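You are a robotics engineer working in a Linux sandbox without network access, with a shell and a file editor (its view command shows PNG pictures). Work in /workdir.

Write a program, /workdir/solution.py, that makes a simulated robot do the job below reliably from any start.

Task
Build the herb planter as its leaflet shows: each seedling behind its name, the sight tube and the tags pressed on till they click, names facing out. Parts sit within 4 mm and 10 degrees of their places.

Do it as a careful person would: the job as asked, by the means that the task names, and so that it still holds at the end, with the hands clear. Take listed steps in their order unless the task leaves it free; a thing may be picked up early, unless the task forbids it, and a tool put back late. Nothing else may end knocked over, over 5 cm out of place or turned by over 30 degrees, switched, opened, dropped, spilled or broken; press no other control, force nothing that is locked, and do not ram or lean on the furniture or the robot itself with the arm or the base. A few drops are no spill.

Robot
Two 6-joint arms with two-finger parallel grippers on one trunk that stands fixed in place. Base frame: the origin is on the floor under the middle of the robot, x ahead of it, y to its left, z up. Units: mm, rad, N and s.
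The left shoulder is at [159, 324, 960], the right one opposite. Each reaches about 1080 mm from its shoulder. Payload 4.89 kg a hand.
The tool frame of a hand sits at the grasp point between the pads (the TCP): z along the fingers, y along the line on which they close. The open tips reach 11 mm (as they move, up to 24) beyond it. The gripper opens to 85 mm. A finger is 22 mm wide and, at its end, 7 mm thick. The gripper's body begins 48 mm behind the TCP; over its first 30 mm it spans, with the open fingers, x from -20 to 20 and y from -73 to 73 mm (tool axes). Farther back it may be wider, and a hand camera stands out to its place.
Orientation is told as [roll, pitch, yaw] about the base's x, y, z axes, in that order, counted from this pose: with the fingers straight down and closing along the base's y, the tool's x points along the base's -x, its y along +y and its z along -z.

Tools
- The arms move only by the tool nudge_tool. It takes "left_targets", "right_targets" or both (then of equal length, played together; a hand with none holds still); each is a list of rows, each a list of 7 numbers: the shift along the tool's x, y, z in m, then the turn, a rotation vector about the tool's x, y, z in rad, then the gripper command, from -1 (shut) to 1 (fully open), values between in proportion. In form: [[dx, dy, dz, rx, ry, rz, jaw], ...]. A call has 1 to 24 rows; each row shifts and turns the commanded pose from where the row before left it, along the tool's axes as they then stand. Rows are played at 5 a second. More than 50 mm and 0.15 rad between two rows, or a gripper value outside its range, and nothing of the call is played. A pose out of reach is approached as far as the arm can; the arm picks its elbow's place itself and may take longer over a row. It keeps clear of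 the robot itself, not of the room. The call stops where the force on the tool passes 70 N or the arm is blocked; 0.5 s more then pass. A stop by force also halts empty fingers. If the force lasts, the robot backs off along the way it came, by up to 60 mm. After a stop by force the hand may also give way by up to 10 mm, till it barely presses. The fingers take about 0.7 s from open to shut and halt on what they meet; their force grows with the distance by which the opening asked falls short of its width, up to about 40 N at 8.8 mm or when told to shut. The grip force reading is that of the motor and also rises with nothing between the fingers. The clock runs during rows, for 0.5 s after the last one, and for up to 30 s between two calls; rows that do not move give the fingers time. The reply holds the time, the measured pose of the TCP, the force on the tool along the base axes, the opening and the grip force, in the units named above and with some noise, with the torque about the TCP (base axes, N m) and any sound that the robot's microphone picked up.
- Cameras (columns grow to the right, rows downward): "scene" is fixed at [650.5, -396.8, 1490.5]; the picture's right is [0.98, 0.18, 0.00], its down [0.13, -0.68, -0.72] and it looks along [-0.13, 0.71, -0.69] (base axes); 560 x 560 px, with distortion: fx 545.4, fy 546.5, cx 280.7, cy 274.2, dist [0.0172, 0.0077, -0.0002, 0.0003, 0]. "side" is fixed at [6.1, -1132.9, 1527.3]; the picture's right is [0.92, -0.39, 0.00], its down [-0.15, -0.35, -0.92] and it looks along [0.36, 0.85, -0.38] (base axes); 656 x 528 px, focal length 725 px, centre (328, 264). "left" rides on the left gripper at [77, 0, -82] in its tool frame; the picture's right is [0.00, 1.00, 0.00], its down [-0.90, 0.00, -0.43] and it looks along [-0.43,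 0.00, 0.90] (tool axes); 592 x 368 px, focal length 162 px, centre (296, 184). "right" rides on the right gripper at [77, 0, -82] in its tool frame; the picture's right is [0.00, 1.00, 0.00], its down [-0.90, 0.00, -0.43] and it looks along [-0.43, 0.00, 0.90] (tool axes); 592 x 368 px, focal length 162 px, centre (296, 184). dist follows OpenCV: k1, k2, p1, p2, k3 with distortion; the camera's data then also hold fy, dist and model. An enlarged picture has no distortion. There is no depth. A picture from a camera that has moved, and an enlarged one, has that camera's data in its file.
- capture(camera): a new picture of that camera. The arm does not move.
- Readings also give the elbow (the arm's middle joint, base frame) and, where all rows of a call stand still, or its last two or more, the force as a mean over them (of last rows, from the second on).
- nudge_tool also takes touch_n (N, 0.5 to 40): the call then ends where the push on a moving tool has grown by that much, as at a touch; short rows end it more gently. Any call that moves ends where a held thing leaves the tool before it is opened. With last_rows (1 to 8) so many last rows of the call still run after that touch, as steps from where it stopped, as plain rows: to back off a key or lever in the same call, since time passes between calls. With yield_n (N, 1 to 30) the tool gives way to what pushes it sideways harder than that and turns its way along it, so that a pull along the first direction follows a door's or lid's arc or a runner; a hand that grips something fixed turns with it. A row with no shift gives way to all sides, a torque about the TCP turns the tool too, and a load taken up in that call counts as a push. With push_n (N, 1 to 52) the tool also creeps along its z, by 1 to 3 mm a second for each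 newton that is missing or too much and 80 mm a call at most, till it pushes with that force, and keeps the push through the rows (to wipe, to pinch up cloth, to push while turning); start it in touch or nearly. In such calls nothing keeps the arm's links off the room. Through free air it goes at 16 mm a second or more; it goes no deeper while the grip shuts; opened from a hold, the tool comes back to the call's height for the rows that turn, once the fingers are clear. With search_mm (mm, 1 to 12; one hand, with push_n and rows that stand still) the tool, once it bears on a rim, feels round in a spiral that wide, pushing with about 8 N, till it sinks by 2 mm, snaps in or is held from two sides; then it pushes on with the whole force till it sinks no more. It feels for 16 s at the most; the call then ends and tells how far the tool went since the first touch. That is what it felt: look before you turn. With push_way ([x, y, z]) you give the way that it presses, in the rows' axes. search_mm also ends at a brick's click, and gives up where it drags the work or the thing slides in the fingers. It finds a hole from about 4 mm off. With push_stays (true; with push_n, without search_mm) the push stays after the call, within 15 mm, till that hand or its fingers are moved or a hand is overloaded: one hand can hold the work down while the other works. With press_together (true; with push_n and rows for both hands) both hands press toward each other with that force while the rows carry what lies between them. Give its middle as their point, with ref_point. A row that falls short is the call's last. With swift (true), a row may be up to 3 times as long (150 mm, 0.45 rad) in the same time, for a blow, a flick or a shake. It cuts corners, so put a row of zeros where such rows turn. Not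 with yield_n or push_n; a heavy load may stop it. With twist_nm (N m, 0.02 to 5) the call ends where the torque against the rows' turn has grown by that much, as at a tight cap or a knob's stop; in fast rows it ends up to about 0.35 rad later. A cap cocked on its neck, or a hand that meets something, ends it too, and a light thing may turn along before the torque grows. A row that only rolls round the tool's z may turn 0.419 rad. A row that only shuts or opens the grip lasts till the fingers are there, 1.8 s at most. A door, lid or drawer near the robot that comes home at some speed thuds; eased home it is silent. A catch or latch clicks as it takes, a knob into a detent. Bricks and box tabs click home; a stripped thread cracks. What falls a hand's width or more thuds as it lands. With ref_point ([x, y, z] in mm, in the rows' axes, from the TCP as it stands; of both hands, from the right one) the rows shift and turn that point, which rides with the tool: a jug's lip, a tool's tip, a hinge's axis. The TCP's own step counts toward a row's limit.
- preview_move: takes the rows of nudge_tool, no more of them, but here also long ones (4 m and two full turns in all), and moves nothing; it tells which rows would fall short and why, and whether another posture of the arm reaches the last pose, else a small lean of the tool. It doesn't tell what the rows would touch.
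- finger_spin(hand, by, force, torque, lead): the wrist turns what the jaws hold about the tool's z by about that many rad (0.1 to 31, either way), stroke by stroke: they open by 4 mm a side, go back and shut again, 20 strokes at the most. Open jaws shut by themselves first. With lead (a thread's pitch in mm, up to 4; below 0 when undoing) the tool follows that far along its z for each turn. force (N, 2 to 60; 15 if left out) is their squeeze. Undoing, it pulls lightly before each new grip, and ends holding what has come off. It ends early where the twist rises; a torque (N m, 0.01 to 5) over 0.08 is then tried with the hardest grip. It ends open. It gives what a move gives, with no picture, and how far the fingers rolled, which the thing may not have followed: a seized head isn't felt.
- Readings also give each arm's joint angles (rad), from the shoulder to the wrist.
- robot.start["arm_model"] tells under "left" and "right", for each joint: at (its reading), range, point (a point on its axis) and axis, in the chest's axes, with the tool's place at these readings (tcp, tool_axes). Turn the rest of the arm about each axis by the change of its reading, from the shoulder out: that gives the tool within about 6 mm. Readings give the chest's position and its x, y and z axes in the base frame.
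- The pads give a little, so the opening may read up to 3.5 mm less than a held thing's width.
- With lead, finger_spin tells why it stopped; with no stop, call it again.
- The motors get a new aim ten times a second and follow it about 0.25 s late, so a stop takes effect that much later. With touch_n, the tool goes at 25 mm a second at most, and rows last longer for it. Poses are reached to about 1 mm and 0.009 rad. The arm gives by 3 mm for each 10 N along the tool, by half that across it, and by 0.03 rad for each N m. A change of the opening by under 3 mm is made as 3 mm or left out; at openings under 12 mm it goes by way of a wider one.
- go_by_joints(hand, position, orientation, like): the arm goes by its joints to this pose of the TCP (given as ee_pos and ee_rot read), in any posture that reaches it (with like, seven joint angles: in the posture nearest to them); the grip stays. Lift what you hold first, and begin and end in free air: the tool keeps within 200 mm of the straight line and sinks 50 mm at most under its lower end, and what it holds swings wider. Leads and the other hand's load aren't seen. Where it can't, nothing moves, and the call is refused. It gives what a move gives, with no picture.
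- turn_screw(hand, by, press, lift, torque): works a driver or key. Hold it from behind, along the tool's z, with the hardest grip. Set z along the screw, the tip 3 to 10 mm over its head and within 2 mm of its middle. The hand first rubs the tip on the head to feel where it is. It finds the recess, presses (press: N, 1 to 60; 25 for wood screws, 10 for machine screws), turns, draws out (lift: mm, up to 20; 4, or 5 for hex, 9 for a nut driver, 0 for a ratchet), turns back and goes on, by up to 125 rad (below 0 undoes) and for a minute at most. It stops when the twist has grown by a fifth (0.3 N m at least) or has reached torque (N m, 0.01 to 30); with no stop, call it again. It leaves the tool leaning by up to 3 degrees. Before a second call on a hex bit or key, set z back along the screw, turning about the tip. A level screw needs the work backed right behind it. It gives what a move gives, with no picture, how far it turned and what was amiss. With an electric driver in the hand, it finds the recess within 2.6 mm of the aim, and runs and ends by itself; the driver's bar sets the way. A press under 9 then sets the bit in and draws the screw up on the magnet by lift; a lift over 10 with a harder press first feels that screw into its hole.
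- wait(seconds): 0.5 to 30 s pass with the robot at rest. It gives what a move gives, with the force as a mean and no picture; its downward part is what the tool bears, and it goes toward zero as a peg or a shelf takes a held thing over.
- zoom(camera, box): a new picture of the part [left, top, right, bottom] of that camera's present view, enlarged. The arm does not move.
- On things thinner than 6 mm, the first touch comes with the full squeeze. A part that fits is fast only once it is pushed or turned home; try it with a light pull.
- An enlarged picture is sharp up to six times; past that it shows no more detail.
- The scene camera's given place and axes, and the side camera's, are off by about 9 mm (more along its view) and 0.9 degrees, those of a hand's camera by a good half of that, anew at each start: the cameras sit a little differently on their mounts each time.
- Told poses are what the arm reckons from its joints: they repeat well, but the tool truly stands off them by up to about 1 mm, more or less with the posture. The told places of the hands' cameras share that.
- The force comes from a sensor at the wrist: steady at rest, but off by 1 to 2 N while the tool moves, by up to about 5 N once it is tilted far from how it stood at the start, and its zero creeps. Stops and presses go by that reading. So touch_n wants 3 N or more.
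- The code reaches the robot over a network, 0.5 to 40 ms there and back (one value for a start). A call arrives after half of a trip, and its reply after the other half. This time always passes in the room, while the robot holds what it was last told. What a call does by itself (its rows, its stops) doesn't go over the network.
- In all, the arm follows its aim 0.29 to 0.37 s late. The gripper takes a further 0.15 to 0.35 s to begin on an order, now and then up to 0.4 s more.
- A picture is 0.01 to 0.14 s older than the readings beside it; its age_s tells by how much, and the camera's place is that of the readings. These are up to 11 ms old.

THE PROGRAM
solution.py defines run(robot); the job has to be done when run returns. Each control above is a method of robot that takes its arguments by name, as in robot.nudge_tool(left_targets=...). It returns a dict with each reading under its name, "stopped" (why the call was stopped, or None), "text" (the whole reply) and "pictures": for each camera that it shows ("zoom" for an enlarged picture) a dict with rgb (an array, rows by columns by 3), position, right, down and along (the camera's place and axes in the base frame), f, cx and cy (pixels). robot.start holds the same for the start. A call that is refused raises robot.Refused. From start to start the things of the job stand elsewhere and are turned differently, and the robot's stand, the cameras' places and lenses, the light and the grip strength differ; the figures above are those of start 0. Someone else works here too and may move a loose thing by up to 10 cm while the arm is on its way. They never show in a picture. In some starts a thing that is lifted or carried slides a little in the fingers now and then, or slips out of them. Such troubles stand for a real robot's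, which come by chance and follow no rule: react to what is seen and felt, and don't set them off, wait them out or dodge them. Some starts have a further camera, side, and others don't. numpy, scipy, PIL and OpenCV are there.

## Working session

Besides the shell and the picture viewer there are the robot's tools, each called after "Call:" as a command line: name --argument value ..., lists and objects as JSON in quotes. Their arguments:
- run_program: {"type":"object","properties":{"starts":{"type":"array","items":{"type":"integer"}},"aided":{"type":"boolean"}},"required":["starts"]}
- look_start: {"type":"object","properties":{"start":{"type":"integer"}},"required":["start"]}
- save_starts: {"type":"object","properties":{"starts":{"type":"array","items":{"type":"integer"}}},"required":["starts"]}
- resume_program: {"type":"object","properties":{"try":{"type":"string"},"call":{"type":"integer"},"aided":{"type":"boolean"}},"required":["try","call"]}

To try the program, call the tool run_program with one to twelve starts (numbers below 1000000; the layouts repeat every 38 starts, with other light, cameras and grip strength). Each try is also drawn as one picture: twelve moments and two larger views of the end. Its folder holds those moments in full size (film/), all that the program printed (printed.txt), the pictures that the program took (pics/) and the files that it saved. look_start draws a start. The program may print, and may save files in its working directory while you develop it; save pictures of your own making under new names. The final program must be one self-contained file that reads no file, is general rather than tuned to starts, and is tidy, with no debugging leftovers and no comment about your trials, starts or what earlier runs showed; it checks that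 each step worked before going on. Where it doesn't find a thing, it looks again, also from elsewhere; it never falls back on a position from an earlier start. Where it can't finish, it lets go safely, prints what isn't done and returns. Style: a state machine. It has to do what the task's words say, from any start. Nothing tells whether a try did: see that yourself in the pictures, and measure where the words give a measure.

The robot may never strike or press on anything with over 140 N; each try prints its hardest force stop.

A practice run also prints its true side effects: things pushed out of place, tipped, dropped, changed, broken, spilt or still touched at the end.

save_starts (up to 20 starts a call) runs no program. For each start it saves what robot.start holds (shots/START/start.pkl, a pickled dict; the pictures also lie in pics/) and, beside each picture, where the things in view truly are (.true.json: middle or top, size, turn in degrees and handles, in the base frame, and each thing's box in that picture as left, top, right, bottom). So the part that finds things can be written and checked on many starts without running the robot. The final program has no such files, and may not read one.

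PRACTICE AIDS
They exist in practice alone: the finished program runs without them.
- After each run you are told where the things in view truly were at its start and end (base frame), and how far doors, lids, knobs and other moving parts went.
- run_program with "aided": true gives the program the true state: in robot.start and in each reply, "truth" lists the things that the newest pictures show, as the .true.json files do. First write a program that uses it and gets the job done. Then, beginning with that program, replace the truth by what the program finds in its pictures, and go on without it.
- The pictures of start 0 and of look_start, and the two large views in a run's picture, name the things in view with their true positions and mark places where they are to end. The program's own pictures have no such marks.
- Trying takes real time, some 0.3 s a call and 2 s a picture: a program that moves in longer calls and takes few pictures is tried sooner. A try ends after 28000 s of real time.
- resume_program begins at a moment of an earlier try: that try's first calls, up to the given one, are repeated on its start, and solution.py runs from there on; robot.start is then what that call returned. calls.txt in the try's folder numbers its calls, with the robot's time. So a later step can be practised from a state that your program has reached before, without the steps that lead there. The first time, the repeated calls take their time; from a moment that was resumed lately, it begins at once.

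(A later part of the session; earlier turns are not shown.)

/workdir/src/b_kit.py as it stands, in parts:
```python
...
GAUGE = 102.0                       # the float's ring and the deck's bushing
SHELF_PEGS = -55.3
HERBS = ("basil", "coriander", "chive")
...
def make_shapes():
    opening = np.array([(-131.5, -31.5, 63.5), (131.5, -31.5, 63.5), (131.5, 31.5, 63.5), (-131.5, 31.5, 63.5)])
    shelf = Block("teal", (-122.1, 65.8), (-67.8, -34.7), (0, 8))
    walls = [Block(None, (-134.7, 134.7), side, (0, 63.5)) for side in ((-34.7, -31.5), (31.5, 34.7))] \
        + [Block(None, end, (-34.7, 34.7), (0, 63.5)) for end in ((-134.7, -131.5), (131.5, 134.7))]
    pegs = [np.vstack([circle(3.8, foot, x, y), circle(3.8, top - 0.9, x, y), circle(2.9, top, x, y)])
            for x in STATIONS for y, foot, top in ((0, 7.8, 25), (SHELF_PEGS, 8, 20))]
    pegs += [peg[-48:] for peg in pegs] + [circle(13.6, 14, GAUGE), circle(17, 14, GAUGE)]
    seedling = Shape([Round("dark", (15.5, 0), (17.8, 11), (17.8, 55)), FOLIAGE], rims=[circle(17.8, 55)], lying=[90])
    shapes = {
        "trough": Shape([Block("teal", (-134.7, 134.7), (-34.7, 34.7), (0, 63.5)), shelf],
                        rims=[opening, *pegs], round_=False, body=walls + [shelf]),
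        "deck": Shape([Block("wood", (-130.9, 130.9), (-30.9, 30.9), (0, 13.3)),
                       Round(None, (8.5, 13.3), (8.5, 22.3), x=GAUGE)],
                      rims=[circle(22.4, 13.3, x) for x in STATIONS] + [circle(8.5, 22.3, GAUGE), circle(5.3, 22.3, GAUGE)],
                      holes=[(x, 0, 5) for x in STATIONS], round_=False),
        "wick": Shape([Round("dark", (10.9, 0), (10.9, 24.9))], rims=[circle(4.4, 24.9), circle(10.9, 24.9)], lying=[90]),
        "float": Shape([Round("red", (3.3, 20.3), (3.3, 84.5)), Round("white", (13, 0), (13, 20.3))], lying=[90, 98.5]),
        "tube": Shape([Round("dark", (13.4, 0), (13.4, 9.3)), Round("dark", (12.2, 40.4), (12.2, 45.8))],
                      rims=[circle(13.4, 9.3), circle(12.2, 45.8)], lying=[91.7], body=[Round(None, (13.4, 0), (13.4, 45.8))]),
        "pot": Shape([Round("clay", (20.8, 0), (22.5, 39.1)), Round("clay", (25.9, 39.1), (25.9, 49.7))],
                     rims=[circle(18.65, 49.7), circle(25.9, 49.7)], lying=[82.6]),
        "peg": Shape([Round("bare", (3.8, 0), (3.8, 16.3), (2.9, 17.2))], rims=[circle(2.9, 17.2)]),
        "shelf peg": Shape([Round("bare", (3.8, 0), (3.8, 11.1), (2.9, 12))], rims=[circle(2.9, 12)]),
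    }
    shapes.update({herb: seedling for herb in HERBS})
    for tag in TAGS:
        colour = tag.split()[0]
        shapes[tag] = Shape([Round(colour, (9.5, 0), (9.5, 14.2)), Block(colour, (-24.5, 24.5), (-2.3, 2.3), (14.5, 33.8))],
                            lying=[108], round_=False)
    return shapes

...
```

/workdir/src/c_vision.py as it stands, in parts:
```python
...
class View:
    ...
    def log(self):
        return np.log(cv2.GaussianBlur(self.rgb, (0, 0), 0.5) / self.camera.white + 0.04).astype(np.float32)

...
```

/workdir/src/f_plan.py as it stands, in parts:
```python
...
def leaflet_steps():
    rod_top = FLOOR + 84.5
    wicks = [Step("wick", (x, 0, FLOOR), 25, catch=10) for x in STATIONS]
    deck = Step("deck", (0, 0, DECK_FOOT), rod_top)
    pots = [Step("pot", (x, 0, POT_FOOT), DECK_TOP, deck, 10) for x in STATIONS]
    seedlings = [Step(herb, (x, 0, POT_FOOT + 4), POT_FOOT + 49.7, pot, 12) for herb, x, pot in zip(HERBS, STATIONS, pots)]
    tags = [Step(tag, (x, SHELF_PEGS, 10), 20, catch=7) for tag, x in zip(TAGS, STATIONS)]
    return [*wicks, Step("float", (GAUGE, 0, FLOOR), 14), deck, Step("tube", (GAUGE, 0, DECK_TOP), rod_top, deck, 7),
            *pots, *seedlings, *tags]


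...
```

```bash
cd /workdir; sed -i 's/^SHELF_PEGS = -55.3/SHELF_PEGS = -55.0/; s/(SHELF_PEGS, 8, 20))/(SHELF_PEGS, 8, 20.8))/; s/circle(3.8, foot, x, y), circle(3.8, top - 0.9, x, y), circle(2.9, top, x, y)/circle(4, foot, x, y), circle(4, top - 2, x, y), circle(2.7, top, x, y)/; s/(3.8, 0), (3.8, 16.3), (2.9, 17.2))\], rims=\[circle(2.9, 17.2)/(4, 0), (4, 15.2), (2.7, 17.2))], rims=[circle(2.7, 17.2)/; s/(3.8, 0), (3.8, 11.1), (2.9, 12))\], rims=\[circle(2.9, 12)/(4, 0), (4, 11), (2.7, 12.8))], rims=[circle(2.7, 12.8)/' src/b_kit.py; sed -i 's/SHELF_PEGS, 10), 20, catch=7/SHELF_PEGS, 10), 20.8, catch=7/' src/f_plan.py; grep -n "peg" src/b_kit.py; python3 build.py g truth.py dev.py; cat > sm.sh <<'E'
# summary of a run: sm.sh 018
for d in runs/$1_start*; do echo "== $d $(grep -ac 'is in place' $d/log.txt)"; grep -a '^\*\*\|leaflet at\|inspect\|Traceback\|Error\|shove' $d/log.txt | grep -av 'is in place\|found 16' | cut -c1-170 | head -${2:-10}; done
E
```

```text
5:STATIONS = (-94.0, -28.0, 38.0)     # pegs and holes along the trough
51:    pegs = [np.vstack([circle(4, foot, x, y), circle(4, top - 2, x, y), circle(2.7, top, x, y)])
53:    pegs += [peg[-48:] for peg in pegs] + [circle(13.6, 14, GAUGE), circle(17, 14, GAUGE)]
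57:                        rims=[opening, *pegs], round_=False, body=walls + [shelf]),
68:        "peg": Shape([Round("bare", (4, 0), (4, 15.2), (2.7, 17.2))], rims=[circle(2.7, 17.2)]),
69:        "shelf peg": Shape([Round("bare", (4, 0), (4, 11), (2.7, 12.8))], rims=[circle(2.7, 12.8)]),
```

Call:
run_program --starts '[1,35,13]' --aided true

```text
start 1: the program ran to its end; ended at 1136 s after 813 calls; force stops 0; side effects: none; picture: runs/018_start1/film.png
truly, at the start (base frame, mm): planter trough middle [681.0, 295.0, 772.0], turned -90.0 degrees; planter deck middle [561.0, 253.0, 751.0], turned -88.0 degrees; felt wick middle [470.0, 382.0, 753.0], turned 87.0 degrees; herb pot middle [808.0, 577.0, 765.0], turned -179.0 degrees; basil seedling middle [600.0, -23.0, 791.0], turned -76.0 degrees; felt wick middle [516.0, 427.0, 753.0], turned 150.0 degrees; herb pot middle [665.0, 515.0, 765.0], turned 134.0 degrees; coriander seedling middle [650.0, 46.0, 791.0], turned -78.0 degrees; felt wick middle [507.0, 494.0, 753.0], turned 63.0 degrees; herb pot middle [658.0, 614.0, 765.0], turned 26.0 degrees; chive seedling middle [721.0, 52.0, 791.0], turned -77.0 degrees; water float middle [761.0, 345.0, 783.0], turned -2.0 degrees; purple name tag middle [482.0, 127.0, 748.0], turned 69.0 degrees; green name tag middle [549.0, 15.0, 757.0], turned -86.0 degrees; yellow name tag middle [483.0, 306.0, 748.0], turned -11.0 degrees; sight tube middle [451.0, 466.0, 753.0], turned 113.0 degrees
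truly, at the end (base frame, mm): planter trough middle [680.0, 295.0, 772.0], turned -90.0 degrees; planter deck middle [697.0, 296.0, 809.0], turned -90.0 degrees; felt wick middle [696.0, 389.0, 760.0], turned 92.0 degrees; herb pot middle [698.0, 324.0, 798.0], turned -59.0 degrees; basil seedling middle [698.0, 390.0, 828.0], turned -1.0 degrees; felt wick middle [697.0, 323.0, 760.0], turned 113.0 degrees; herb pot middle [697.0, 389.0, 798.0], turned 88.0 degrees; coriander seedling middle [699.0, 324.0, 828.0], turned 12.0 degrees; felt wick middle [696.0, 257.0, 760.0], turned 22.0 degrees; herb pot middle [696.0, 258.0, 798.0], turned -79.0 degrees; chive seedling middle [696.0, 258.0, 828.0], turned 178.0 degrees; water float middle [696.0, 194.0, 790.0], turned -3.0 degrees; purple name tag middle [641.0, 389.0, 767.0], turned -91.0 degrees; green name tag middle [641.0, 323.0, 767.0], turned -90.0 degrees; yellow name tag middle [641.0, 257.0, 767.0], turned -90.0 degrees; sight tube middle [697.0, 194.0, 835.0], turned -165.0 degrees
done 15 real 1218 cpu 80

start 35: the program ran to its end; ended at 1178 s after 838 calls; force stops 0; side effects: none; picture: runs/018_start35/film.png
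truly, at the start (base frame, mm): planter trough middle [645.0, 398.0, 772.0], turned -95.0 degrees; planter deck middle [523.0, 387.0, 751.0], turned -91.0 degrees; felt wick middle [422.0, 351.0, 753.0], turned 81.0 degrees; herb pot middle [588.0, 596.0, 765.0], turned 36.0 degrees; basil seedling middle [547.0, 211.0, 791.0], turned -101.0 degrees; felt wick middle [411.0, 538.0, 753.0], turned -96.0 degrees; herb pot middle [502.0, 648.0, 765.0], turned -167.0 degrees; coriander seedling middle [673.0, 174.0, 791.0], turned 146.0 degrees; felt wick middle [409.0, 674.0, 753.0], turned 64.0 degrees; herb pot middle [856.0, 692.0, 765.0], turned 138.0 degrees; chive seedling middle [558.0, 107.0, 791.0], turned 135.0 degrees; water float middle [433.0, 402.0, 783.0], turned 140.0 degrees; purple name tag middle [406.0, 244.0, 748.0], turned 9.0 degrees; green name tag middle [476.0, 146.0, 757.0], turned -99.0 degrees; yellow name tag middle [424.0, 463.0, 757.0], turned -59.0 degrees; sight tube middle [469.0, 575.0, 753.0], turned 47.0 degrees
truly, at the end (base frame, mm): planter trough middle [645.0, 399.0, 772.0], turned -95.0 degrees; planter deck middle [661.0, 398.0, 809.0], turned -95.0 degrees; felt wick middle [664.0, 425.0, 760.0], turned 48.0 degrees; herb pot middle [669.0, 490.0, 798.0], turned 31.0 degrees; basil seedling middle [669.0, 490.0, 828.0], turned -91.0 degrees; felt wick middle [670.0, 491.0, 760.0], turned -97.0 degrees; herb pot middle [664.0, 425.0, 798.0], turned 172.0 degrees; coriander seedling middle [664.0, 425.0, 828.0], turned -160.0 degrees; felt wick middle [658.0, 360.0, 760.0], turned 18.0 degrees; herb pot middle [658.0, 360.0, 798.0], turned -62.0 degrees; chive seedling middle [658.0, 360.0, 828.0], turned 160.0 degrees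; water float middle [652.0, 296.0, 790.0], turned 135.0 degrees; purple name tag middle [615.0, 496.0, 767.0], turned -95.0 degrees; green name tag middle [609.0, 430.0, 767.0], turned -96.0 degrees; yellow name tag middle [603.0, 365.0, 767.0], turned -97.0 degrees; sight tube middle [652.0, 296.0, 835.0], turned 162.0 degrees
done 15 real 1295 cpu 81

start 13: the program ran to its end; ended at 1139 s after 788 calls; force stops 0; side effects: none; picture: runs/018_start13/film.png
truly, at the start (base frame, mm): planter trough middle [634.0, 344.0, 772.0], turned -97.0 degrees; planter deck middle [519.0, 345.0, 751.0], turned -90.0 degrees; felt wick middle [497.0, 510.0, 753.0], turned -99.0 degrees; herb pot middle [606.0, 626.0, 765.0], turned 44.0 degrees; basil seedling middle [569.0, 165.0, 791.0], turned -101.0 degrees; felt wick middle [438.0, 334.0, 753.0], turned -42.0 degrees; herb pot middle [665.0, 537.0, 765.0], turned -85.0 degrees; coriander seedling middle [671.0, 135.0, 791.0], turned -84.0 degrees; felt wick middle [405.0, 99.0, 753.0], turned -141.0 degrees; herb pot middle [759.0, 575.0, 765.0], turned 79.0 degrees; chive seedling middle [618.0, 48.0, 791.0], turned -114.0 degrees; water float middle [486.0, 577.0, 783.0], turned 44.0 degrees; purple name tag middle [548.0, 82.0, 748.0], turned 67.0 degrees; green name tag middle [473.0, 80.0, 757.0], turned -82.0 degrees; yellow name tag middle [418.0, 222.0, 748.0], turned 40.0 degrees; sight tube middle [445.0, 457.0, 753.0], turned -165.0 degrees
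truly, at the end (base frame, mm): planter trough middle [634.0, 343.0, 772.0], turned -97.0 degrees; planter deck middle [650.0, 342.0, 809.0], turned -97.0 degrees; felt wick middle [645.0, 304.0, 760.0], turned -164.0 degrees; herb pot middle [644.0, 304.0, 798.0], turned -53.0 degrees; basil seedling middle [661.0, 434.0, 828.0], turned -18.0 degrees; felt wick middle [662.0, 434.0, 760.0], turned -19.0 degrees; herb pot middle [661.0, 434.0, 798.0], turned -79.0 degrees; coriander seedling middle [654.0, 369.0, 828.0], turned -31.0 degrees; felt wick middle [654.0, 369.0, 760.0], turned -131.0 degrees; herb pot middle [653.0, 369.0, 798.0], turned 12.0 degrees; chive seedling middle [644.0, 304.0, 828.0], turned -77.0 degrees; water float middle [637.0, 240.0, 790.0], turned 8.0 degrees; purple name tag middle [607.0, 441.0, 767.0], turned -98.0 degrees; green name tag middle [599.0, 376.0, 767.0], turned -97.0 degrees; yellow name tag middle [591.0, 310.0, 767.0], turned -98.0 degrees; sight tube middle [637.0, 240.0, 835.0], turned 124.0 degrees
done 15 real 1265 cpu 85
```

```bash
cd /workdir; bash sm.sh 018
```

```text
== runs/018_start1 15
  inspect wick:hh wick:hh wick:hh floa:hh deck:++ tube:h+ pot:++ pot:++ pot:++ basi:+h cori:+h chiv:h+ purp:++ gree:++ yell:++
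** 1133 s the planter is built
== runs/018_start13 15
  inspect wick:hh wick:hh wick:hh floa:hh deck:++ tube:h+ pot:++ pot:++ pot:++ basi:+h cori:+h chiv:h+ purp:++ gree:++ yell:++
** 1136 s the planter is built
== runs/018_start35 15
** miss wick
  plan #431 shove -44 cpu 1.4
  leaflet at [  2.1 -41.3] 1.9 way -44
  leaflet at [ 1.3 -1.1] 1.9 way 41
  inspect wick:hh wick:hh wick:hh floa:hh deck:++ tube:h+ pot:++ pot:++ pot:++ basi:+h cori:+h chiv:h+ purp:++ gree:++ yell:++
** 1175 s the planter is built
```

View /workdir/runs/018_start35/film.png

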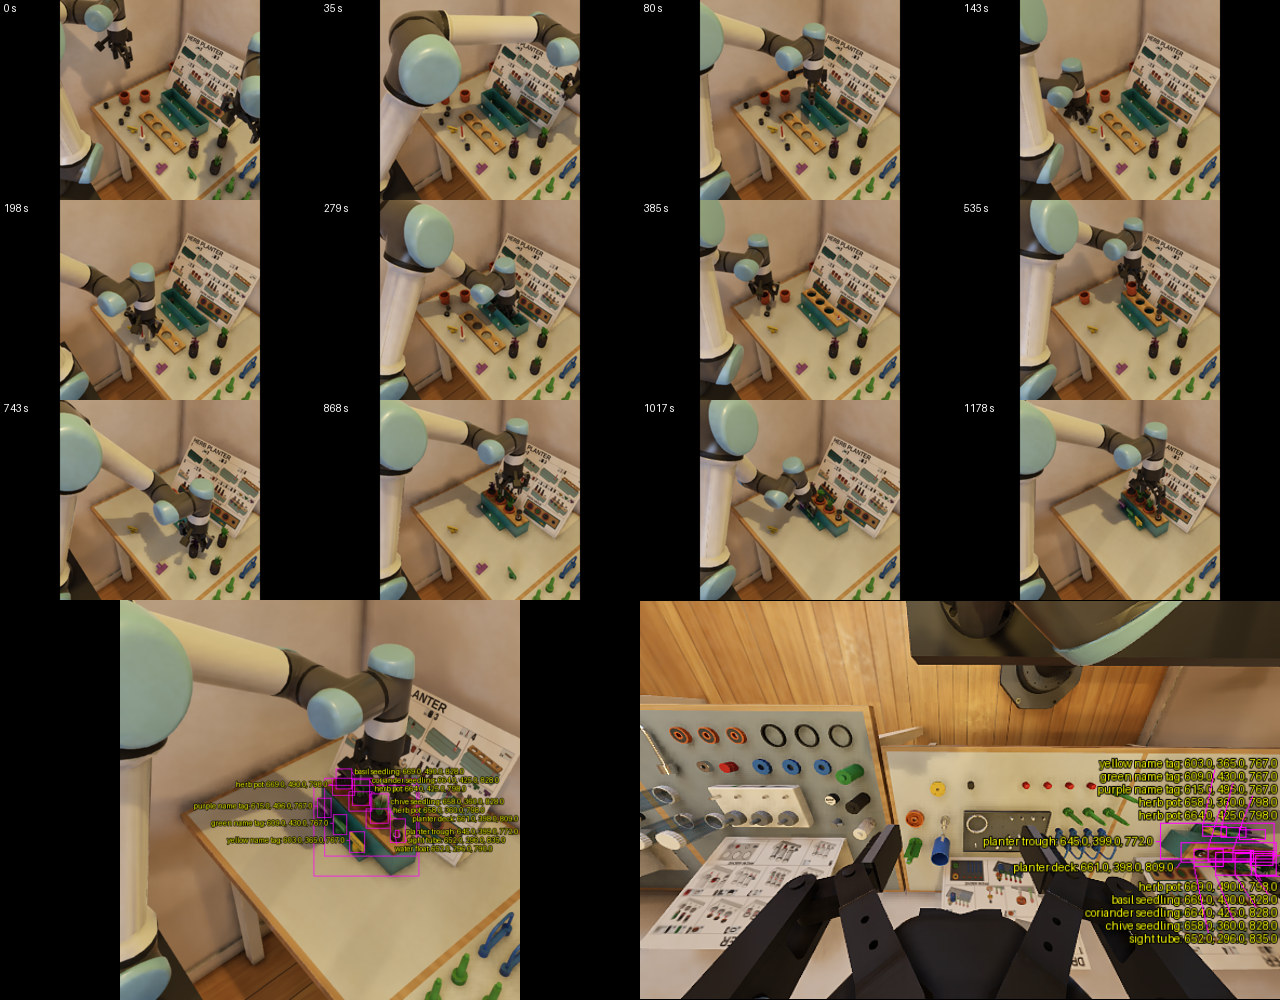

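Call:
run_program --starts '[6,7,19,32,33,34,2,30,36,8,14,15]' --aided true

```text
start 6: the program ran to its end; ended at 996 s after 724 calls; force stops 0; side effects: hp tag2 is still touched; picture: runs/019_start6/film.png
truly, at the start (base frame, mm): planter trough middle [757.0, 317.0, 772.0], turned -89.0 degrees; planter deck middle [598.0, 301.0, 751.0], turned -85.0 degrees; felt wick middle [578.0, 624.0, 753.0], turned -25.0 degrees; herb pot middle [745.0, 653.0, 765.0], turned 21.0 degrees; basil seedling middle [565.0, 45.0, 791.0], turned 37.0 degrees; felt wick middle [519.0, 523.0, 753.0], turned -46.0 degrees; herb pot middle [784.0, 558.0, 765.0], turned -110.0 degrees; coriander seedling middle [750.0, 134.0, 791.0], turned -76.0 degrees; felt wick middle [519.0, 631.0, 753.0], turned 16.0 degrees; herb pot middle [669.0, 506.0, 765.0], turned 39.0 degrees; chive seedling middle [822.0, 124.0, 791.0], turned 51.0 degrees; water float middle [573.0, 533.0, 783.0], turned 24.0 degrees; purple name tag middle [648.0, 118.0, 757.0], turned -83.0 degrees; green name tag middle [705.0, 60.0, 757.0], turned -95.0 degrees; yellow name tag middle [521.0, 300.0, 757.0], turned -110.0 degrees; sight tube middle [503.0, 429.0, 753.0], turned 83.0 degrees
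truly, at the end (base frame, mm): planter trough middle [751.0, 314.0, 772.0], turned -92.0 degrees; planter deck middle [767.0, 314.0, 809.0], turned -92.0 degrees; felt wick middle [767.0, 276.0, 760.0], turned -104.0 degrees; herb pot middle [765.0, 277.0, 798.0], turned -102.0 degrees; basil seedling middle [770.0, 407.0, 828.0], turned 96.0 degrees; felt wick middle [770.0, 408.0, 760.0], turned -39.0 degrees; herb pot middle [768.0, 342.0, 798.0], turned -156.0 degrees; coriander seedling middle [768.0, 342.0, 828.0], turned 25.0 degrees; felt wick middle [769.0, 342.0, 760.0], turned -67.0 degrees; herb pot middle [769.0, 408.0, 798.0], turned 9.0 degrees; chive seedling middle [766.0, 277.0, 828.0], turned -58.0 degrees; water float middle [764.0, 212.0, 790.0], turned -12.0 degrees; purple name tag middle [715.0, 409.0, 767.0], turned -92.0 degrees; green name tag middle [714.0, 343.0, 767.0], turned -91.0 degrees; yellow name tag middle [713.0, 277.0, 837.0], turned -91.0 degrees; sight tube middle [764.0, 212.0, 835.0], turned -16.0 degrees
CRASH
done 14 real 1761 cpu 84

start 7: the program ran to its end; ended at 345 s after 245 calls; force stops 0; side effects: hp wick1 is still touched; picture: runs/019_start7/film.png
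truly, at the start (base frame, mm): planter trough middle [673.0, 305.0, 772.0], turned -88.0 degrees; planter deck middle [569.0, 295.0, 751.0], turned -90.0 degrees; felt wick middle [485.0, 356.0, 753.0], turned 10.0 degrees; herb pot middle [615.0, 516.0, 765.0], turned 107.0 degrees; basil seedling middle [644.0, 62.0, 791.0], turned 169.0 degrees; felt wick middle [763.0, 289.0, 753.0], turned 100.0 degrees; herb pot middle [459.0, 487.0, 765.0], turned 175.0 degrees; coriander seedling middle [708.0, 103.0, 791.0], turned -75.0 degrees; felt wick middle [467.0, 403.0, 753.0], turned -53.0 degrees; herb pot middle [451.0, 571.0, 765.0], turned 85.0 degrees; chive seedling middle [614.0, -23.0, 791.0], turned -81.0 degrees; water float middle [636.0, 585.0, 783.0], turned -22.0 degrees; purple name tag middle [489.0, 120.0, 748.0], turned 99.0 degrees; green name tag middle [549.0, 120.0, 757.0], turned -72.0 degrees; yellow name tag middle [472.0, 257.0, 748.0], turned -151.0 degrees; sight tube middle [526.0, 499.0, 763.0], turned -102.0 degrees
truly, at the end (base frame, mm): planter trough middle [673.0, 305.0, 772.0], turned -88.0 degrees; planter deck middle [569.0, 295.0, 751.0], turned -90.0 degrees; felt wick middle [687.0, 399.0, 760.0], turned 25.0 degrees; herb pot middle [615.0, 516.0, 765.0], turned 107.0 degrees; basil seedling middle [644.0, 62.0, 791.0], turned 169.0 degrees; felt wick middle [694.0, 267.0, 806.0], turned 103.0 degrees; herb pot middle [459.0, 487.0, 765.0], turned 175.0 degrees; coriander seedling middle [708.0, 103.0, 791.0], turned -75.0 degrees; felt wick middle [689.0, 333.0, 760.0], turned -128.0 degrees; herb pot middle [451.0, 571.0, 765.0], turned 85.0 degrees; chive seedling middle [614.0, -23.0, 791.0], turned -81.0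 degrees; water float middle [636.0, 585.0, 783.0], turned -22.0 degrees; purple name tag middle [489.0, 120.0, 748.0], turned 99.0 degrees; green name tag middle [549.0, 120.0, 757.0], turned -72.0 degrees; yellow name tag middle [472.0, 257.0, 748.0], turned -151.0 degrees; sight tube middle [526.0, 499.0, 763.0], turned -102.0 degrees
CRASH
done 2 real 640 cpu 70

start 19: the program ran to its end; ended at 1014 s after 724 calls; force stops 0; side effects: none; picture: runs/019_start19/film.png
truly, at the start (base frame, mm): planter trough middle [733.0, 322.0, 772.0], turned -88.0 degrees; planter deck middle [619.0, 345.0, 751.0], turned -90.0 degrees; felt wick middle [561.0, 565.0, 753.0], turned -136.0 degrees; herb pot middle [921.0, 626.0, 765.0], turned -65.0 degrees; basil seedling middle [599.0, 58.0, 791.0], turned -96.0 degrees; felt wick middle [503.0, 544.0, 753.0], turned -29.0 degrees; herb pot middle [774.0, 530.0, 765.0], turned -121.0 degrees; coriander seedling middle [695.0, 138.0, 791.0], turned -77.0 degrees; felt wick middle [686.0, 497.0, 753.0], turned 148.0 degrees; herb pot middle [666.0, 611.0, 765.0], turned -96.0 degrees; chive seedling middle [764.0, 94.0, 791.0], turned -55.0 degrees; water float middle [620.0, 526.0, 783.0], turned 154.0 degrees; purple name tag middle [525.0, 164.0, 757.0], turned -71.0 degrees; green name tag middle [666.0, 43.0, 748.0], turned 23.0 degrees; yellow name tag middle [520.0, 259.0, 748.0], turned -30.0 degrees; sight tube middle [549.0, 489.0, 763.0], turned -97.0 degrees
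truly, at the end (base frame, mm): planter trough middle [733.0, 322.0, 772.0], turned -88.0 degrees; planter deck middle [749.0, 322.0, 809.0], turned -88.0 degrees; felt wick middle [751.0, 284.0, 760.0], turned -161.0 degrees; herb pot middle [750.0, 283.0, 798.0], turned -152.0 degrees; basil seedling middle [746.0, 415.0, 828.0], turned -49.0 degrees; felt wick middle [746.0, 416.0, 760.0], turned -31.0 degrees; herb pot middle [746.0, 415.0, 798.0], turned -149.0 degrees; coriander seedling middle [748.0, 350.0, 828.0], turned -1.0 degrees; felt wick middle [748.0, 350.0, 760.0], turned 152.0 degrees; herb pot middle [748.0, 350.0, 798.0], turned -124.0 degrees; chive seedling middle [751.0, 283.0, 828.0], turned -158.0 degrees; water float middle [752.0, 220.0, 790.0], turned 127.0 degrees; purple name tag middle [691.0, 414.0, 767.0], turned -89.0 degrees; green name tag middle [693.0, 348.0, 767.0], turned -88.0 degrees; yellow name tag middle [695.0, 282.0, 767.0], turned -88.0 degrees; sight tube middle [753.0, 220.0, 835.0], turned 160.0 degrees
done 15 real 1774 cpu 89

start 32: the program ran to its end; ended at 1345 s after 959 calls; force stops 0; side effects: none; picture: runs/019_start32/film.png
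truly, at the start (base frame, mm): planter trough middle [742.0, 414.0, 772.0], turned -91.0 degrees; planter deck middle [620.0, 350.0, 751.0], turned -86.0 degrees; felt wick middle [882.0, 642.0, 753.0], turned -58.0 degrees; herb pot middle [758.0, 675.0, 765.0], turned 122.0 degrees; basil seedling middle [686.0, 99.0, 791.0], turned -112.0 degrees; felt wick middle [475.0, 411.0, 753.0], turned 25.0 degrees; herb pot middle [777.0, 595.0, 765.0], turned -90.0 degrees; coriander seedling middle [714.0, 176.0, 791.0], turned -132.0 degrees; felt wick middle [554.0, 135.0, 753.0], turned 88.0 degrees; herb pot middle [659.0, 613.0, 765.0], turned 32.0 degrees; chive seedling middle [780.0, 144.0, 791.0], turned -92.0 degrees; water float middle [512.0, 535.0, 783.0], turned 100.0 degrees; purple name tag middle [519.0, 235.0, 757.0], turned -110.0 degrees; green name tag middle [619.0, 133.0, 757.0], turned -70.0 degrees; yellow name tag middle [539.0, 325.0, 748.0], turned 118.0 degrees; sight tube middle [505.0, 482.0, 753.0], turned -175.0 degrees
truly, at the end (base frame, mm): planter trough middle [739.0, 414.0, 772.0], turned -88.0 degrees; planter deck middle [756.0, 416.0, 809.0], turned -88.0 degrees; herb pot middle [758.0, 378.0, 798.0], turned 35.0 degrees; basil seedling middle [753.0, 509.0, 828.0], turned -20.0 degrees; felt wick middle [752.0, 509.0, 760.0], turned 44.0 degrees; herb pot middle [755.0, 443.0, 798.0], turned -103.0 degrees; coriander seedling middle [755.0, 444.0, 828.0], turned -71.0 degrees; felt wick middle [755.0, 443.0, 760.0], turned 89.0 degrees; herb pot middle [753.0, 509.0, 798.0], turned 40.0 degrees; chive seedling middle [757.0, 378.0, 828.0], turned -75.0 degrees; water float middle [760.0, 313.0, 790.0], turned 87.0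 degrees; purple name tag middle [697.0, 507.0, 767.0], turned -88.0 degrees; green name tag middle [700.0, 441.0, 767.0], turned -89.0 degrees; yellow name tag middle [539.0, 325.0, 748.0], turned 118.0 degrees; sight tube middle [760.0, 314.0, 835.0], turned -31.0 degrees; herb planter leaflet middle [943.0, 348.0, 873.0], turned -91.0 degrees
done 13 real 2055 cpu 131

start 33: the program ran to its end; ended at 640 s after 481 calls; force stops 0; side effects: none; picture: runs/019_start33/film.png
truly, at the start (base frame, mm): planter trough middle [687.0, 291.0, 772.0], turned -82.0 degrees; planter deck middle [569.0, 295.0, 751.0], turned -90.0 degrees; felt wick middle [499.0, 427.0, 753.0], turned -21.0 degrees; herb pot middle [702.0, 541.0, 765.0], turned 97.0 degrees; basil seedling middle [587.0, 107.0, 791.0], turned -112.0 degrees; felt wick middle [431.0, 152.0, 753.0], turned 113.0 degrees; herb pot middle [472.0, 576.0, 765.0], turned 63.0 degrees; coriander seedling middle [715.0, 91.0, 791.0], turned -98.0 degrees; felt wick middle [625.0, 473.0, 753.0], turned 26.0 degrees; herb pot middle [891.0, 561.0, 765.0], turned -171.0 degrees; chive seedling middle [734.0, 18.0, 791.0], turned -78.0 degrees; water float middle [564.0, 469.0, 783.0], turned -35.0 degrees; purple name tag middle [493.0, 171.0, 757.0], turned -123.0 degrees; green name tag middle [469.0, 87.0, 757.0], turned -93.0 degrees; yellow name tag middle [461.0, 272.0, 748.0], turned -173.0 degrees; sight tube middle [588.0, 565.0, 753.0], turned -94.0 degrees
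truly, at the end (base frame, mm): planter trough middle [684.0, 293.0, 772.0], turned -83.0 degrees; planter deck middle [700.0, 296.0, 809.0], turned -83.0 degrees; felt wick middle [689.0, 389.0, 760.0], turned -28.0 degrees; herb pot middle [702.0, 541.0, 765.0], turned 97.0 degrees; basil seedling middle [587.0, 107.0, 791.0], turned -112.0 degrees; felt wick middle [697.0, 323.0, 760.0], turned 126.0 degrees; herb pot middle [472.0, 576.0, 765.0], turned 63.0 degrees; coriander seedling middle [715.0, 91.0, 791.0], turned -98.0 degrees; felt wick middle [706.0, 258.0, 760.0], turned 30.0 degrees; herb pot middle [891.0, 561.0, 765.0], turned -171.0 degrees; chive seedling middle [734.0, 18.0, 791.0], turned -78.0 degrees; water float middle [714.0, 194.0, 790.0], turned -87.0 degrees; purple name tag middle [493.0, 171.0, 757.0], turned -123.0 degrees; green name tag middle [469.0, 87.0, 757.0], turned -93.0 degrees; yellow name tag middle [461.0, 272.0, 748.0], turned -173.0 degrees; sight tube middle [588.0, 565.0, 753.0], turned -94.0 degrees
done 4 real 1103 cpu 97

start 34: the program ran to its end; ended at 659 s after 495 calls; force stops 0; side effects: none; picture: runs/019_start34/film.png
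truly, at the start (base frame, mm): planter trough middle [684.0, 225.0, 772.0], turned -93.0 degrees; planter deck middle [570.0, 220.0, 751.0], turned -91.0 degrees; felt wick middle [493.0, 433.0, 753.0], turned 63.0 degrees; herb pot middle [617.0, 413.0, 765.0], turned 15.0 degrees; basil seedling middle [591.0, -58.0, 791.0], turned -106.0 degrees; felt wick middle [501.0, 290.0, 753.0], turned -90.0 degrees; herb pot middle [892.0, 512.0, 765.0], turned 77.0 degrees; coriander seedling middle [686.0, 34.0, 791.0], turned -114.0 degrees; felt wick middle [505.0, 536.0, 753.0], turned -65.0 degrees; herb pot middle [672.0, 530.0, 765.0], turned -41.0 degrees; chive seedling middle [676.0, -69.0, 791.0], turned 66.0 degrees; water float middle [551.0, 469.0, 783.0], turned 159.0 degrees; purple name tag middle [470.0, 117.0, 748.0], turned -102.0 degrees; green name tag middle [560.0, 26.0, 757.0], turned -88.0 degrees; yellow name tag middle [476.0, 219.0, 748.0], turned 59.0 degrees; sight tube middle [441.0, 413.0, 763.0], turned -79.0 degrees
truly, at the end (base frame, mm): planter trough middle [684.0, 227.0, 772.0], turned -93.0 degrees; planter deck middle [701.0, 226.0, 809.0], turned -93.0 degrees; felt wick middle [702.0, 254.0, 760.0], turned 46.0 degrees; herb pot middle [617.0, 413.0, 765.0], turned 15.0 degrees; basil seedling middle [591.0, -58.0, 791.0], turned -106.0 degrees; felt wick middle [705.0, 320.0, 760.0], turned -114.0 degrees; herb pot middle [892.0, 512.0, 765.0], turned 77.0 degrees; coriander seedling middle [686.0, 34.0, 791.0], turned -114.0 degrees; felt wick middle [699.0, 188.0, 760.0], turned -122.0 degrees; herb pot middle [672.0, 530.0, 765.0], turned -41.0 degrees; chive seedling middle [676.0, -69.0, 791.0], turned 66.0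 degrees; water float middle [695.0, 124.0, 790.0], turned 119.0 degrees; purple name tag middle [470.0, 117.0, 748.0], turned -102.0 degrees; green name tag middle [560.0, 26.0, 757.0], turned -88.0 degrees; yellow name tag middle [476.0, 219.0, 748.0], turned 59.0 degrees; sight tube middle [441.0, 413.0, 763.0], turned -79.0 degrees
done 4 real 1084 cpu 88

start 2: the program ran to its end; ended at 1092 s after 851 calls; force stops 0; side effects: none; picture: runs/019_start2/film.png
truly, at the start (base frame, mm): planter trough middle [665.0, 374.0, 772.0], turned -88.0 degrees; planter deck middle [517.0, 331.0, 751.0], turned -86.0 degrees; felt wick middle [412.0, 448.0, 753.0], turned -104.0 degrees; herb pot middle [572.0, 623.0, 765.0], turned -179.0 degrees; basil seedling middle [616.0, 151.0, 791.0], turned -103.0 degrees; felt wick middle [598.0, 562.0, 753.0], turned -25.0 degrees; herb pot middle [876.0, 626.0, 765.0], turned 86.0 degrees; coriander seedling middle [698.0, 193.0, 791.0], turned -70.0 degrees; felt wick middle [352.0, 185.0, 753.0], turned 152.0 degrees; herb pot middle [499.0, 512.0, 765.0], turned 10.0 degrees; chive seedling middle [771.0, 90.0, 791.0], turned 93.0 degrees; water float middle [397.0, 601.0, 783.0], turned 106.0 degrees; purple name tag middle [426.0, 214.0, 757.0], turned -78.0 degrees; green name tag middle [477.0, 101.0, 757.0], turned -65.0 degrees; yellow name tag middle [432.0, 279.0, 748.0], turned 20.0 degrees; sight tube middle [422.0, 522.0, 763.0], turned -102.0 degrees
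truly, at the end (base frame, mm): planter trough middle [661.0, 373.0, 772.0], turned -89.0 degrees; planter deck middle [677.0, 373.0, 809.0], turned -89.0 degrees; felt wick middle [676.0, 467.0, 760.0], turned -82.0 degrees; herb pot middle [572.0, 623.0, 765.0], turned -179.0 degrees; basil seedling middle [616.0, 151.0, 791.0], turned -103.0 degrees; felt wick middle [678.0, 335.0, 760.0], turned -81.0 degrees; herb pot middle [876.0, 626.0, 765.0], turned 86.0 degrees; coriander seedling middle [698.0, 193.0, 791.0], turned -70.0 degrees; felt wick middle [677.0, 401.0, 760.0], turned 159.0 degrees; herb pot middle [499.0, 512.0, 765.0], turned 10.0 degrees; chive seedling middle [771.0, 90.0, 791.0], turned 93.0 degrees; water float middle [678.0, 271.0, 790.0], turned 62.0 degrees; purple name tag middle [426.0, 214.0, 757.0], turned -78.0 degrees; green name tag middle [477.0, 101.0, 757.0], turned -65.0 degrees; yellow name tag middle [432.0, 279.0, 748.0], turned 20.0 degrees; sight tube middle [422.0, 522.0, 763.0], turned -102.0 degrees
done 4 real 1564 cpu 136

start 30: the program ran to its end; ended at 1677 s after 1223 calls; force stops 0; side effects: none; picture: runs/019_start30/film.png
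truly, at the start (base frame, mm): planter trough middle [628.0, 407.0, 772.0], turned -91.0 degrees; planter deck middle [503.0, 394.0, 751.0], turned -83.0 degrees; felt wick middle [412.0, 438.0, 753.0], turned -6.0 degrees; herb pot middle [683.0, 722.0, 765.0], turned -136.0 degrees; basil seedling middle [572.0, 170.0, 791.0], turned -83.0 degrees; felt wick middle [599.0, 576.0, 753.0], turned -100.0 degrees; herb pot middle [688.0, 622.0, 765.0], turned 43.0 degrees; coriander seedling middle [696.0, 206.0, 791.0], turned 62.0 degrees; felt wick middle [486.0, 620.0, 753.0], turned 117.0 degrees; herb pot middle [396.0, 630.0, 765.0], turned -120.0 degrees; chive seedling middle [690.0, 84.0, 791.0], turned -116.0 degrees; water float middle [713.0, 439.0, 783.0], turned 162.0 degrees; purple name tag middle [408.0, 258.0, 757.0], turned -91.0 degrees; green name tag middle [617.0, 95.0, 757.0], turned -66.0 degrees; yellow name tag middle [396.0, 353.0, 748.0], turned 95.0 degrees; sight tube middle [546.0, 650.0, 753.0], turned -29.0 degrees
truly, at the end (base frame, mm): planter trough middle [626.0, 405.0, 772.0], turned -89.0 degrees; planter deck middle [642.0, 405.0, 809.0], turned -89.0 degrees; felt wick middle [641.0, 433.0, 760.0], turned -31.0 degrees; herb pot middle [643.0, 366.0, 798.0], turned 105.0 degrees; basil seedling middle [642.0, 497.0, 828.0], turned 11.0 degrees; felt wick middle [642.0, 366.0, 760.0], turned -67.0 degrees; herb pot middle [643.0, 432.0, 798.0], turned 29.0 degrees; coriander seedling middle [643.0, 432.0, 828.0], turned 123.0 degrees; felt wick middle [642.0, 499.0, 760.0], turned 116.0 degrees; herb pot middle [642.0, 498.0, 798.0], turned -136.0 degrees; chive seedling middle [642.0, 366.0, 828.0], turned -100.0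 degrees; water float middle [643.0, 302.0, 790.0], turned 163.0 degrees; purple name tag middle [586.0, 498.0, 767.0], turned -90.0 degrees; green name tag middle [617.0, 95.0, 757.0], turned -66.0 degrees; yellow name tag middle [396.0, 353.0, 748.0], turned 95.0 degrees; sight tube middle [644.0, 303.0, 835.0], turned -42.0 degrees
done 12 real 2417 cpu 192

start 36: the program ran to its end; ended at 310 s after 224 calls; force stops 0; side effects: hp wick0 is still touched; picture: runs/019_start36/film.png
truly, at the start (base frame, mm): planter trough middle [655.0, 383.0, 772.0], turned -95.0 degrees; planter deck middle [504.0, 356.0, 751.0], turned -91.0 degrees; felt wick middle [484.0, 695.0, 753.0], turned 136.0 degrees; herb pot middle [726.0, 674.0, 765.0], turned -13.0 degrees; basil seedling middle [561.0, 91.0, 791.0], turned -68.0 degrees; felt wick middle [642.0, 682.0, 753.0], turned 4.0 degrees; herb pot middle [616.0, 568.0, 765.0], turned -102.0 degrees; coriander seedling middle [624.0, 171.0, 791.0], turned -110.0 degrees; felt wick middle [531.0, 151.0, 753.0], turned -175.0 degrees; herb pot middle [410.0, 501.0, 765.0], turned 1.0 degrees; chive seedling middle [693.0, 96.0, 791.0], turned 43.0 degrees; water float middle [418.0, 623.0, 783.0], turned -38.0 degrees; purple name tag middle [438.0, 240.0, 757.0], turned -88.0 degrees; green name tag middle [442.0, 136.0, 748.0], turned -168.0 degrees; yellow name tag middle [424.0, 306.0, 748.0], turned -180.0 degrees; sight tube middle [476.0, 562.0, 753.0], turned 117.0 degrees
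truly, at the end (base frame, mm): planter trough middle [655.0, 383.0, 772.0], turned -95.0 degrees; planter deck middle [504.0, 356.0, 751.0], turned -91.0 degrees; felt wick middle [674.0, 408.0, 805.0], turned 66.0 degrees; herb pot middle [726.0, 674.0, 765.0], turned -13.0 degrees; basil seedling middle [561.0, 91.0, 791.0], turned -68.0 degrees; felt wick middle [642.0, 682.0, 753.0], turned 4.0 degrees; herb pot middle [616.0, 568.0, 765.0], turned -102.0 degrees; coriander seedling middle [624.0, 171.0, 791.0], turned -110.0 degrees; felt wick middle [681.0, 474.0, 760.0], turned -88.0 degrees; herb pot middle [410.0, 501.0, 765.0], turned 1.0 degrees; chive seedling middle [693.0, 96.0, 791.0], turned 43.0 degrees; water float middle [418.0, 623.0, 783.0], turned -38.0 degrees; purple name tag middle [438.0, 240.0, 757.0], turned -88.0 degrees; green name tag middle [442.0, 136.0, 748.0], turned -168.0 degrees; yellow name tag middle [424.0, 306.0, 748.0], turned -180.0 degrees; sight tube middle [476.0, 562.0, 753.0], turned 117.0 degrees
CRASH
done 1 real 569 cpu 58

start 8: the program ran to its end; ended at 350 s after 243 calls; force stops 0; side effects: hp wick1 is still touched; picture: runs/019_start8/film.png
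truly, at the start (base frame, mm): planter trough middle [681.0, 295.0, 772.0], turned -90.0 degrees; planter deck middle [569.0, 306.0, 751.0], turned -89.0 degrees; felt wick middle [463.0, 515.0, 753.0], turned -75.0 degrees; herb pot middle [829.0, 574.0, 765.0], turned 73.0 degrees; basil seedling middle [595.0, 40.0, 791.0], turned -108.0 degrees; felt wick middle [765.0, 349.0, 753.0], turned 144.0 degrees; herb pot middle [741.0, 476.0, 765.0], turned 179.0 degrees; coriander seedling middle [686.0, 93.0, 791.0], turned -99.0 degrees; felt wick middle [502.0, 183.0, 753.0], turned -59.0 degrees; herb pot middle [615.0, 549.0, 765.0], turned -85.0 degrees; chive seedling middle [757.0, -10.0, 791.0], turned -90.0 degrees; water float middle [485.0, 456.0, 783.0], turned 159.0 degrees; purple name tag middle [458.0, 111.0, 748.0], turned 169.0 degrees; green name tag middle [504.0, 40.0, 757.0], turned -68.0 degrees; yellow name tag middle [497.0, 272.0, 748.0], turned -92.0 degrees; sight tube middle [526.0, 541.0, 763.0], turned -121.0 degrees
truly, at the end (base frame, mm): planter trough middle [681.0, 295.0, 772.0], turned -90.0 degrees; planter deck middle [569.0, 306.0, 751.0], turned -89.0 degrees; felt wick middle [697.0, 323.0, 760.0], turned -136.0 degrees; herb pot middle [829.0, 574.0, 765.0], turned 73.0 degrees; basil seedling middle [595.0, 40.0, 791.0], turned -108.0 degrees; felt wick middle [700.0, 257.0, 807.0], turned 148.0 degrees; herb pot middle [741.0, 476.0, 765.0], turned 179.0 degrees; coriander seedling middle [686.0, 93.0, 791.0], turned -99.0 degrees; felt wick middle [697.0, 389.0, 760.0], turned -27.0 degrees; herb pot middle [615.0, 549.0, 765.0], turned -85.0 degrees; chive seedling middle [757.0, -10.0, 791.0], turned -90.0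 degrees; water float middle [485.0, 456.0, 783.0], turned 159.0 degrees; purple name tag middle [458.0, 111.0, 748.0], turned 169.0 degrees; green name tag middle [504.0, 40.0, 757.0], turned -68.0 degrees; yellow name tag middle [497.0, 272.0, 748.0], turned -92.0 degrees; sight tube middle [526.0, 541.0, 763.0], turned -121.0 degrees
CRASH
done 2 real 647 cpu 72

start 14: the program ran to its end; ended at 985 s after 692 calls; force stops 0; side effects: hp tag0 is still touched; picture: runs/019_start14/film.png
truly, at the start (base frame, mm): planter trough middle [670.0, 250.0, 772.0], turned -90.0 degrees; planter deck middle [569.0, 245.0, 751.0], turned -90.0 degrees; felt wick middle [494.0, 420.0, 753.0], turned 114.0 degrees; herb pot middle [864.0, 515.0, 765.0], turned -61.0 degrees; basil seedling middle [582.0, -49.0, 791.0], turned 47.0 degrees; felt wick middle [644.0, 533.0, 753.0], turned 156.0 degrees; herb pot middle [638.0, 467.0, 765.0], turned 64.0 degrees; coriander seedling middle [620.0, 43.0, 791.0], turned -58.0 degrees; felt wick middle [505.0, 285.0, 753.0], turned 104.0 degrees; herb pot middle [723.0, 520.0, 765.0], turned -85.0 degrees; chive seedling middle [718.0, 74.0, 791.0], turned -93.0 degrees; water float middle [440.0, 410.0, 783.0], turned -113.0 degrees; purple name tag middle [475.0, 159.0, 757.0], turned -58.0 degrees; green name tag middle [509.0, 51.0, 757.0], turned -88.0 degrees; yellow name tag middle [447.0, 318.0, 748.0], turned 137.0 degrees; sight tube middle [537.0, 495.0, 753.0], turned -44.0 degrees
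truly, at the end (base frame, mm): planter trough middle [665.0, 253.0, 772.0], turned -89.0 degrees; planter deck middle [681.0, 253.0, 809.0], turned -89.0 degrees; felt wick middle [682.0, 281.0, 760.0], turned 113.0 degrees; herb pot middle [681.0, 215.0, 798.0], turned 77.0 degrees; basil seedling middle [680.0, 347.0, 828.0], turned 49.0 degrees; felt wick middle [682.0, 215.0, 760.0], turned -112.0 degrees; herb pot middle [679.0, 347.0, 798.0], turned 4.0 degrees; coriander seedling middle [681.0, 281.0, 828.0], turned -86.0 degrees; felt wick middle [680.0, 347.0, 760.0], turned 112.0 degrees; herb pot middle [680.0, 281.0, 798.0], turned -39.0 degrees; chive seedling middle [681.0, 215.0, 828.0], turned -81.0 degrees; water float middle [684.0, 151.0, 790.0], turned -140.0 degrees; purple name tag middle [626.0, 347.0, 842.0], turned -91.0 degrees; green name tag middle [509.0, 51.0, 757.0], turned -88.0 degrees; yellow name tag middle [447.0, 318.0, 748.0], turned 137.0 degrees; sight tube middle [683.0, 151.0, 835.0], turned -43.0 degrees
CRASH
done 12 real 1600 cpu 86

start 15: the program ran to its end; ended at 1295 s after 865 calls; force stops 0; side effects: none; picture: runs/019_start15/film.png
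truly, at the start (base frame, mm): planter trough middle [579.0, 394.0, 772.0], turned -93.0 degrees; planter deck middle [462.0, 400.0, 751.0], turned -94.0 degrees; felt wick middle [342.0, 470.0, 753.0], turned -163.0 degrees; herb pot middle [544.0, 609.0, 765.0], turned -154.0 degrees; basil seedling middle [487.0, 199.0, 791.0], turned -85.0 degrees; felt wick middle [337.0, 524.0, 753.0], turned 159.0 degrees; herb pot middle [387.0, 588.0, 765.0], turned 95.0 degrees; coriander seedling middle [595.0, 192.0, 791.0], turned -45.0 degrees; felt wick middle [384.0, 459.0, 753.0], turned -7.0 degrees; herb pot middle [726.0, 672.0, 765.0], turned -108.0 degrees; chive seedling middle [575.0, 106.0, 791.0], turned -128.0 degrees; water float middle [376.0, 696.0, 783.0], turned 1.0 degrees; purple name tag middle [346.0, 273.0, 757.0], turned -104.0 degrees; green name tag middle [410.0, 182.0, 748.0], turned 44.0 degrees; yellow name tag middle [355.0, 357.0, 748.0], turned -156.0 degrees; sight tube middle [522.0, 687.0, 753.0], turned -2.0 degrees
truly, at the end (base frame, mm): planter trough middle [577.0, 390.0, 772.0], turned -91.0 degrees; planter deck middle [594.0, 390.0, 809.0], turned -91.0 degrees; felt wick middle [592.0, 351.0, 760.0], turned -176.0 degrees; herb pot middle [595.0, 419.0, 798.0], turned -170.0 degrees; basil seedling middle [596.0, 485.0, 828.0], turned 4.0 degrees; felt wick middle [594.0, 418.0, 760.0], turned 101.0 degrees; herb pot middle [595.0, 484.0, 798.0], turned 80.0 degrees; coriander seedling middle [595.0, 419.0, 828.0], turned -1.0 degrees; felt wick middle [595.0, 484.0, 760.0], turned 7.0 degrees; herb pot middle [593.0, 353.0, 798.0], turned 162.0 degrees; chive seedling middle [593.0, 353.0, 828.0], turned -99.0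 degrees; water float middle [592.0, 287.0, 790.0], turned -46.0 degrees; purple name tag middle [540.0, 484.0, 767.0], turned -91.0 degrees; green name tag middle [539.0, 418.0, 767.0], turned -91.0 degrees; yellow name tag middle [538.0, 352.0, 767.0], turned -91.0 degrees; sight tube middle [593.0, 288.0, 835.0], turned 180.0 degrees
done 15 real 2064 cpu 85
```

```bash
cd /workdir; bash sm.sh 019 9; grep -a -A14 Traceback runs/019_start7/log.txt | tail -12
```

```text
== runs/019_start14 12
  plan #417 shove -44 cpu 1.4
  leaflet at [  1.3 -41.7] 1.3 way -44
** 906 s setback in release: no place to look from
Traceback (most recent call last):
== runs/019_start15 15
** miss deck
  plan #431 shove -44 cpu 1.6
  leaflet at [  1.5 -40.4] 1.0 way -44
  leaflet at [1.  0.4] 0.9 way 40
  inspect wick:hh wick:hh wick:hh floa:hh deck:h+ tube:h+ pot:++ pot:++ pot:++ basi:+h cori:+h chiv:h+ purp:++ gree:++ yell:++
** 1293 s the planter is built
== runs/019_start19 15
  inspect wick:hh wick:hh wick:hh floa:hh deck:++ tube:h+ pot:++ pot:++ pot:++ basi:+h cori:+h chiv:h+ purp:++ gree:++ yell:++
** 1011 s the planter is built
== runs/019_start2 4
** 392 s setback in release: the deck isn't seen in its place
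** 562 s setback in search: no deck in sight
** 736 s setback in search: no deck in sight
** 911 s setback in search: no deck in sight
** 1085 s setback in search: no deck in sight
** 1085 s not done: deck, tube, pot, pot, pot, basil, coriander, chive, purple tag, green tag, yellow tag
== runs/019_start30 12
** 192 s setback in grasp: the wick isn't between the fingers
** 920 s setback in release: the purple tag isn't seen in its place
** 1104 s setback in search: no purple tag in sight
** 1290 s setback in search: no purple tag in sight
** 1478 s setback in search: no purple tag in sight
** 1667 s setback in search: no purple tag in sight
** 1667 s not done: purple tag, green tag, yellow tag
== runs/019_start32 13
** 102 s found 15 parts
  plan #200 shove -44 cpu 0.8
  leaflet at [  3.1 -41.4] -0.4 way -44
** miss deck
** 542 s setback in set_down: the tube didn't stay where it was put
** 1089 s setback in release: the green tag isn't seen in its place
** 1166 s setback in choose: no way to take the green tag
** 1221 s setback in choose: no way to take the green tag
** 1280 s setback in choose: no way to take the green tag
== runs/019_start33 4
** miss wick
** 400 s setback in release: the deck isn't seen in its place
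** 454 s setback in choose: no way to take the deck
** 512 s setback in choose: no way to take the deck
** 571 s setback in choose: no way to take the deck
** 631 s setback in choose: no way to take the deck
** 631 s not done: deck, tube, pot, pot, pot, basil, coriander, chive, purple tag, green tag, yellow tag
== runs/019_start34 4
** 421 s setback in release: the deck isn't seen in its place
** 474 s setback in choose: no way to take the deck
** 532 s setback in choose: no way to take the deck
** 591 s setback in choose: no way to take the deck
** 650 s setback in choose: no way to take the deck
** 650 s not done: deck, tube, pot, pot, pot, basil, coriander, chive, purple tag, green tag, yellow tag
== runs/019_start36 1
** 147 s setback in grasp: the wick isn't seen in the fingers
** miss wick
Traceback (most recent call last):
== runs/019_start6 14
** 918 s setback in release: no place to look from
Traceback (most recent call last):
== runs/019_start7 2
** 191 s setback in grasp: the wick isn't between the fingers
** miss wick
Traceback (most recent call last):
== runs/019_start8 2
** 146 s setback in grasp: the wick isn't between the fingers
** miss wick
Traceback (most recent call last):
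  File "solution.py", line 1464, in run
    state = state()
  File "solution.py", line 1996, in g
    s.now=name;r=f(s,*a)
                 ~^^^^^^
  File "solution.py", line 1759, in carry
    self.travel(hover)
    ~~~~~~~~~~~^^^^^^^
  File "solution.py", line 1564, in travel
    swift = 1 + next(k for k, pose in enumerate(poses) if np.allclose(pose[:2], goal[:2], atol=0.01))
                ~~~~^^^^^^^^^^^^^^^^^^^^^^^^^^^^^^^^^^^^^^^^^^^^^^^^^^^^^^^^^^^^^^^^^^^^^^^^^^^^^^^^^
```

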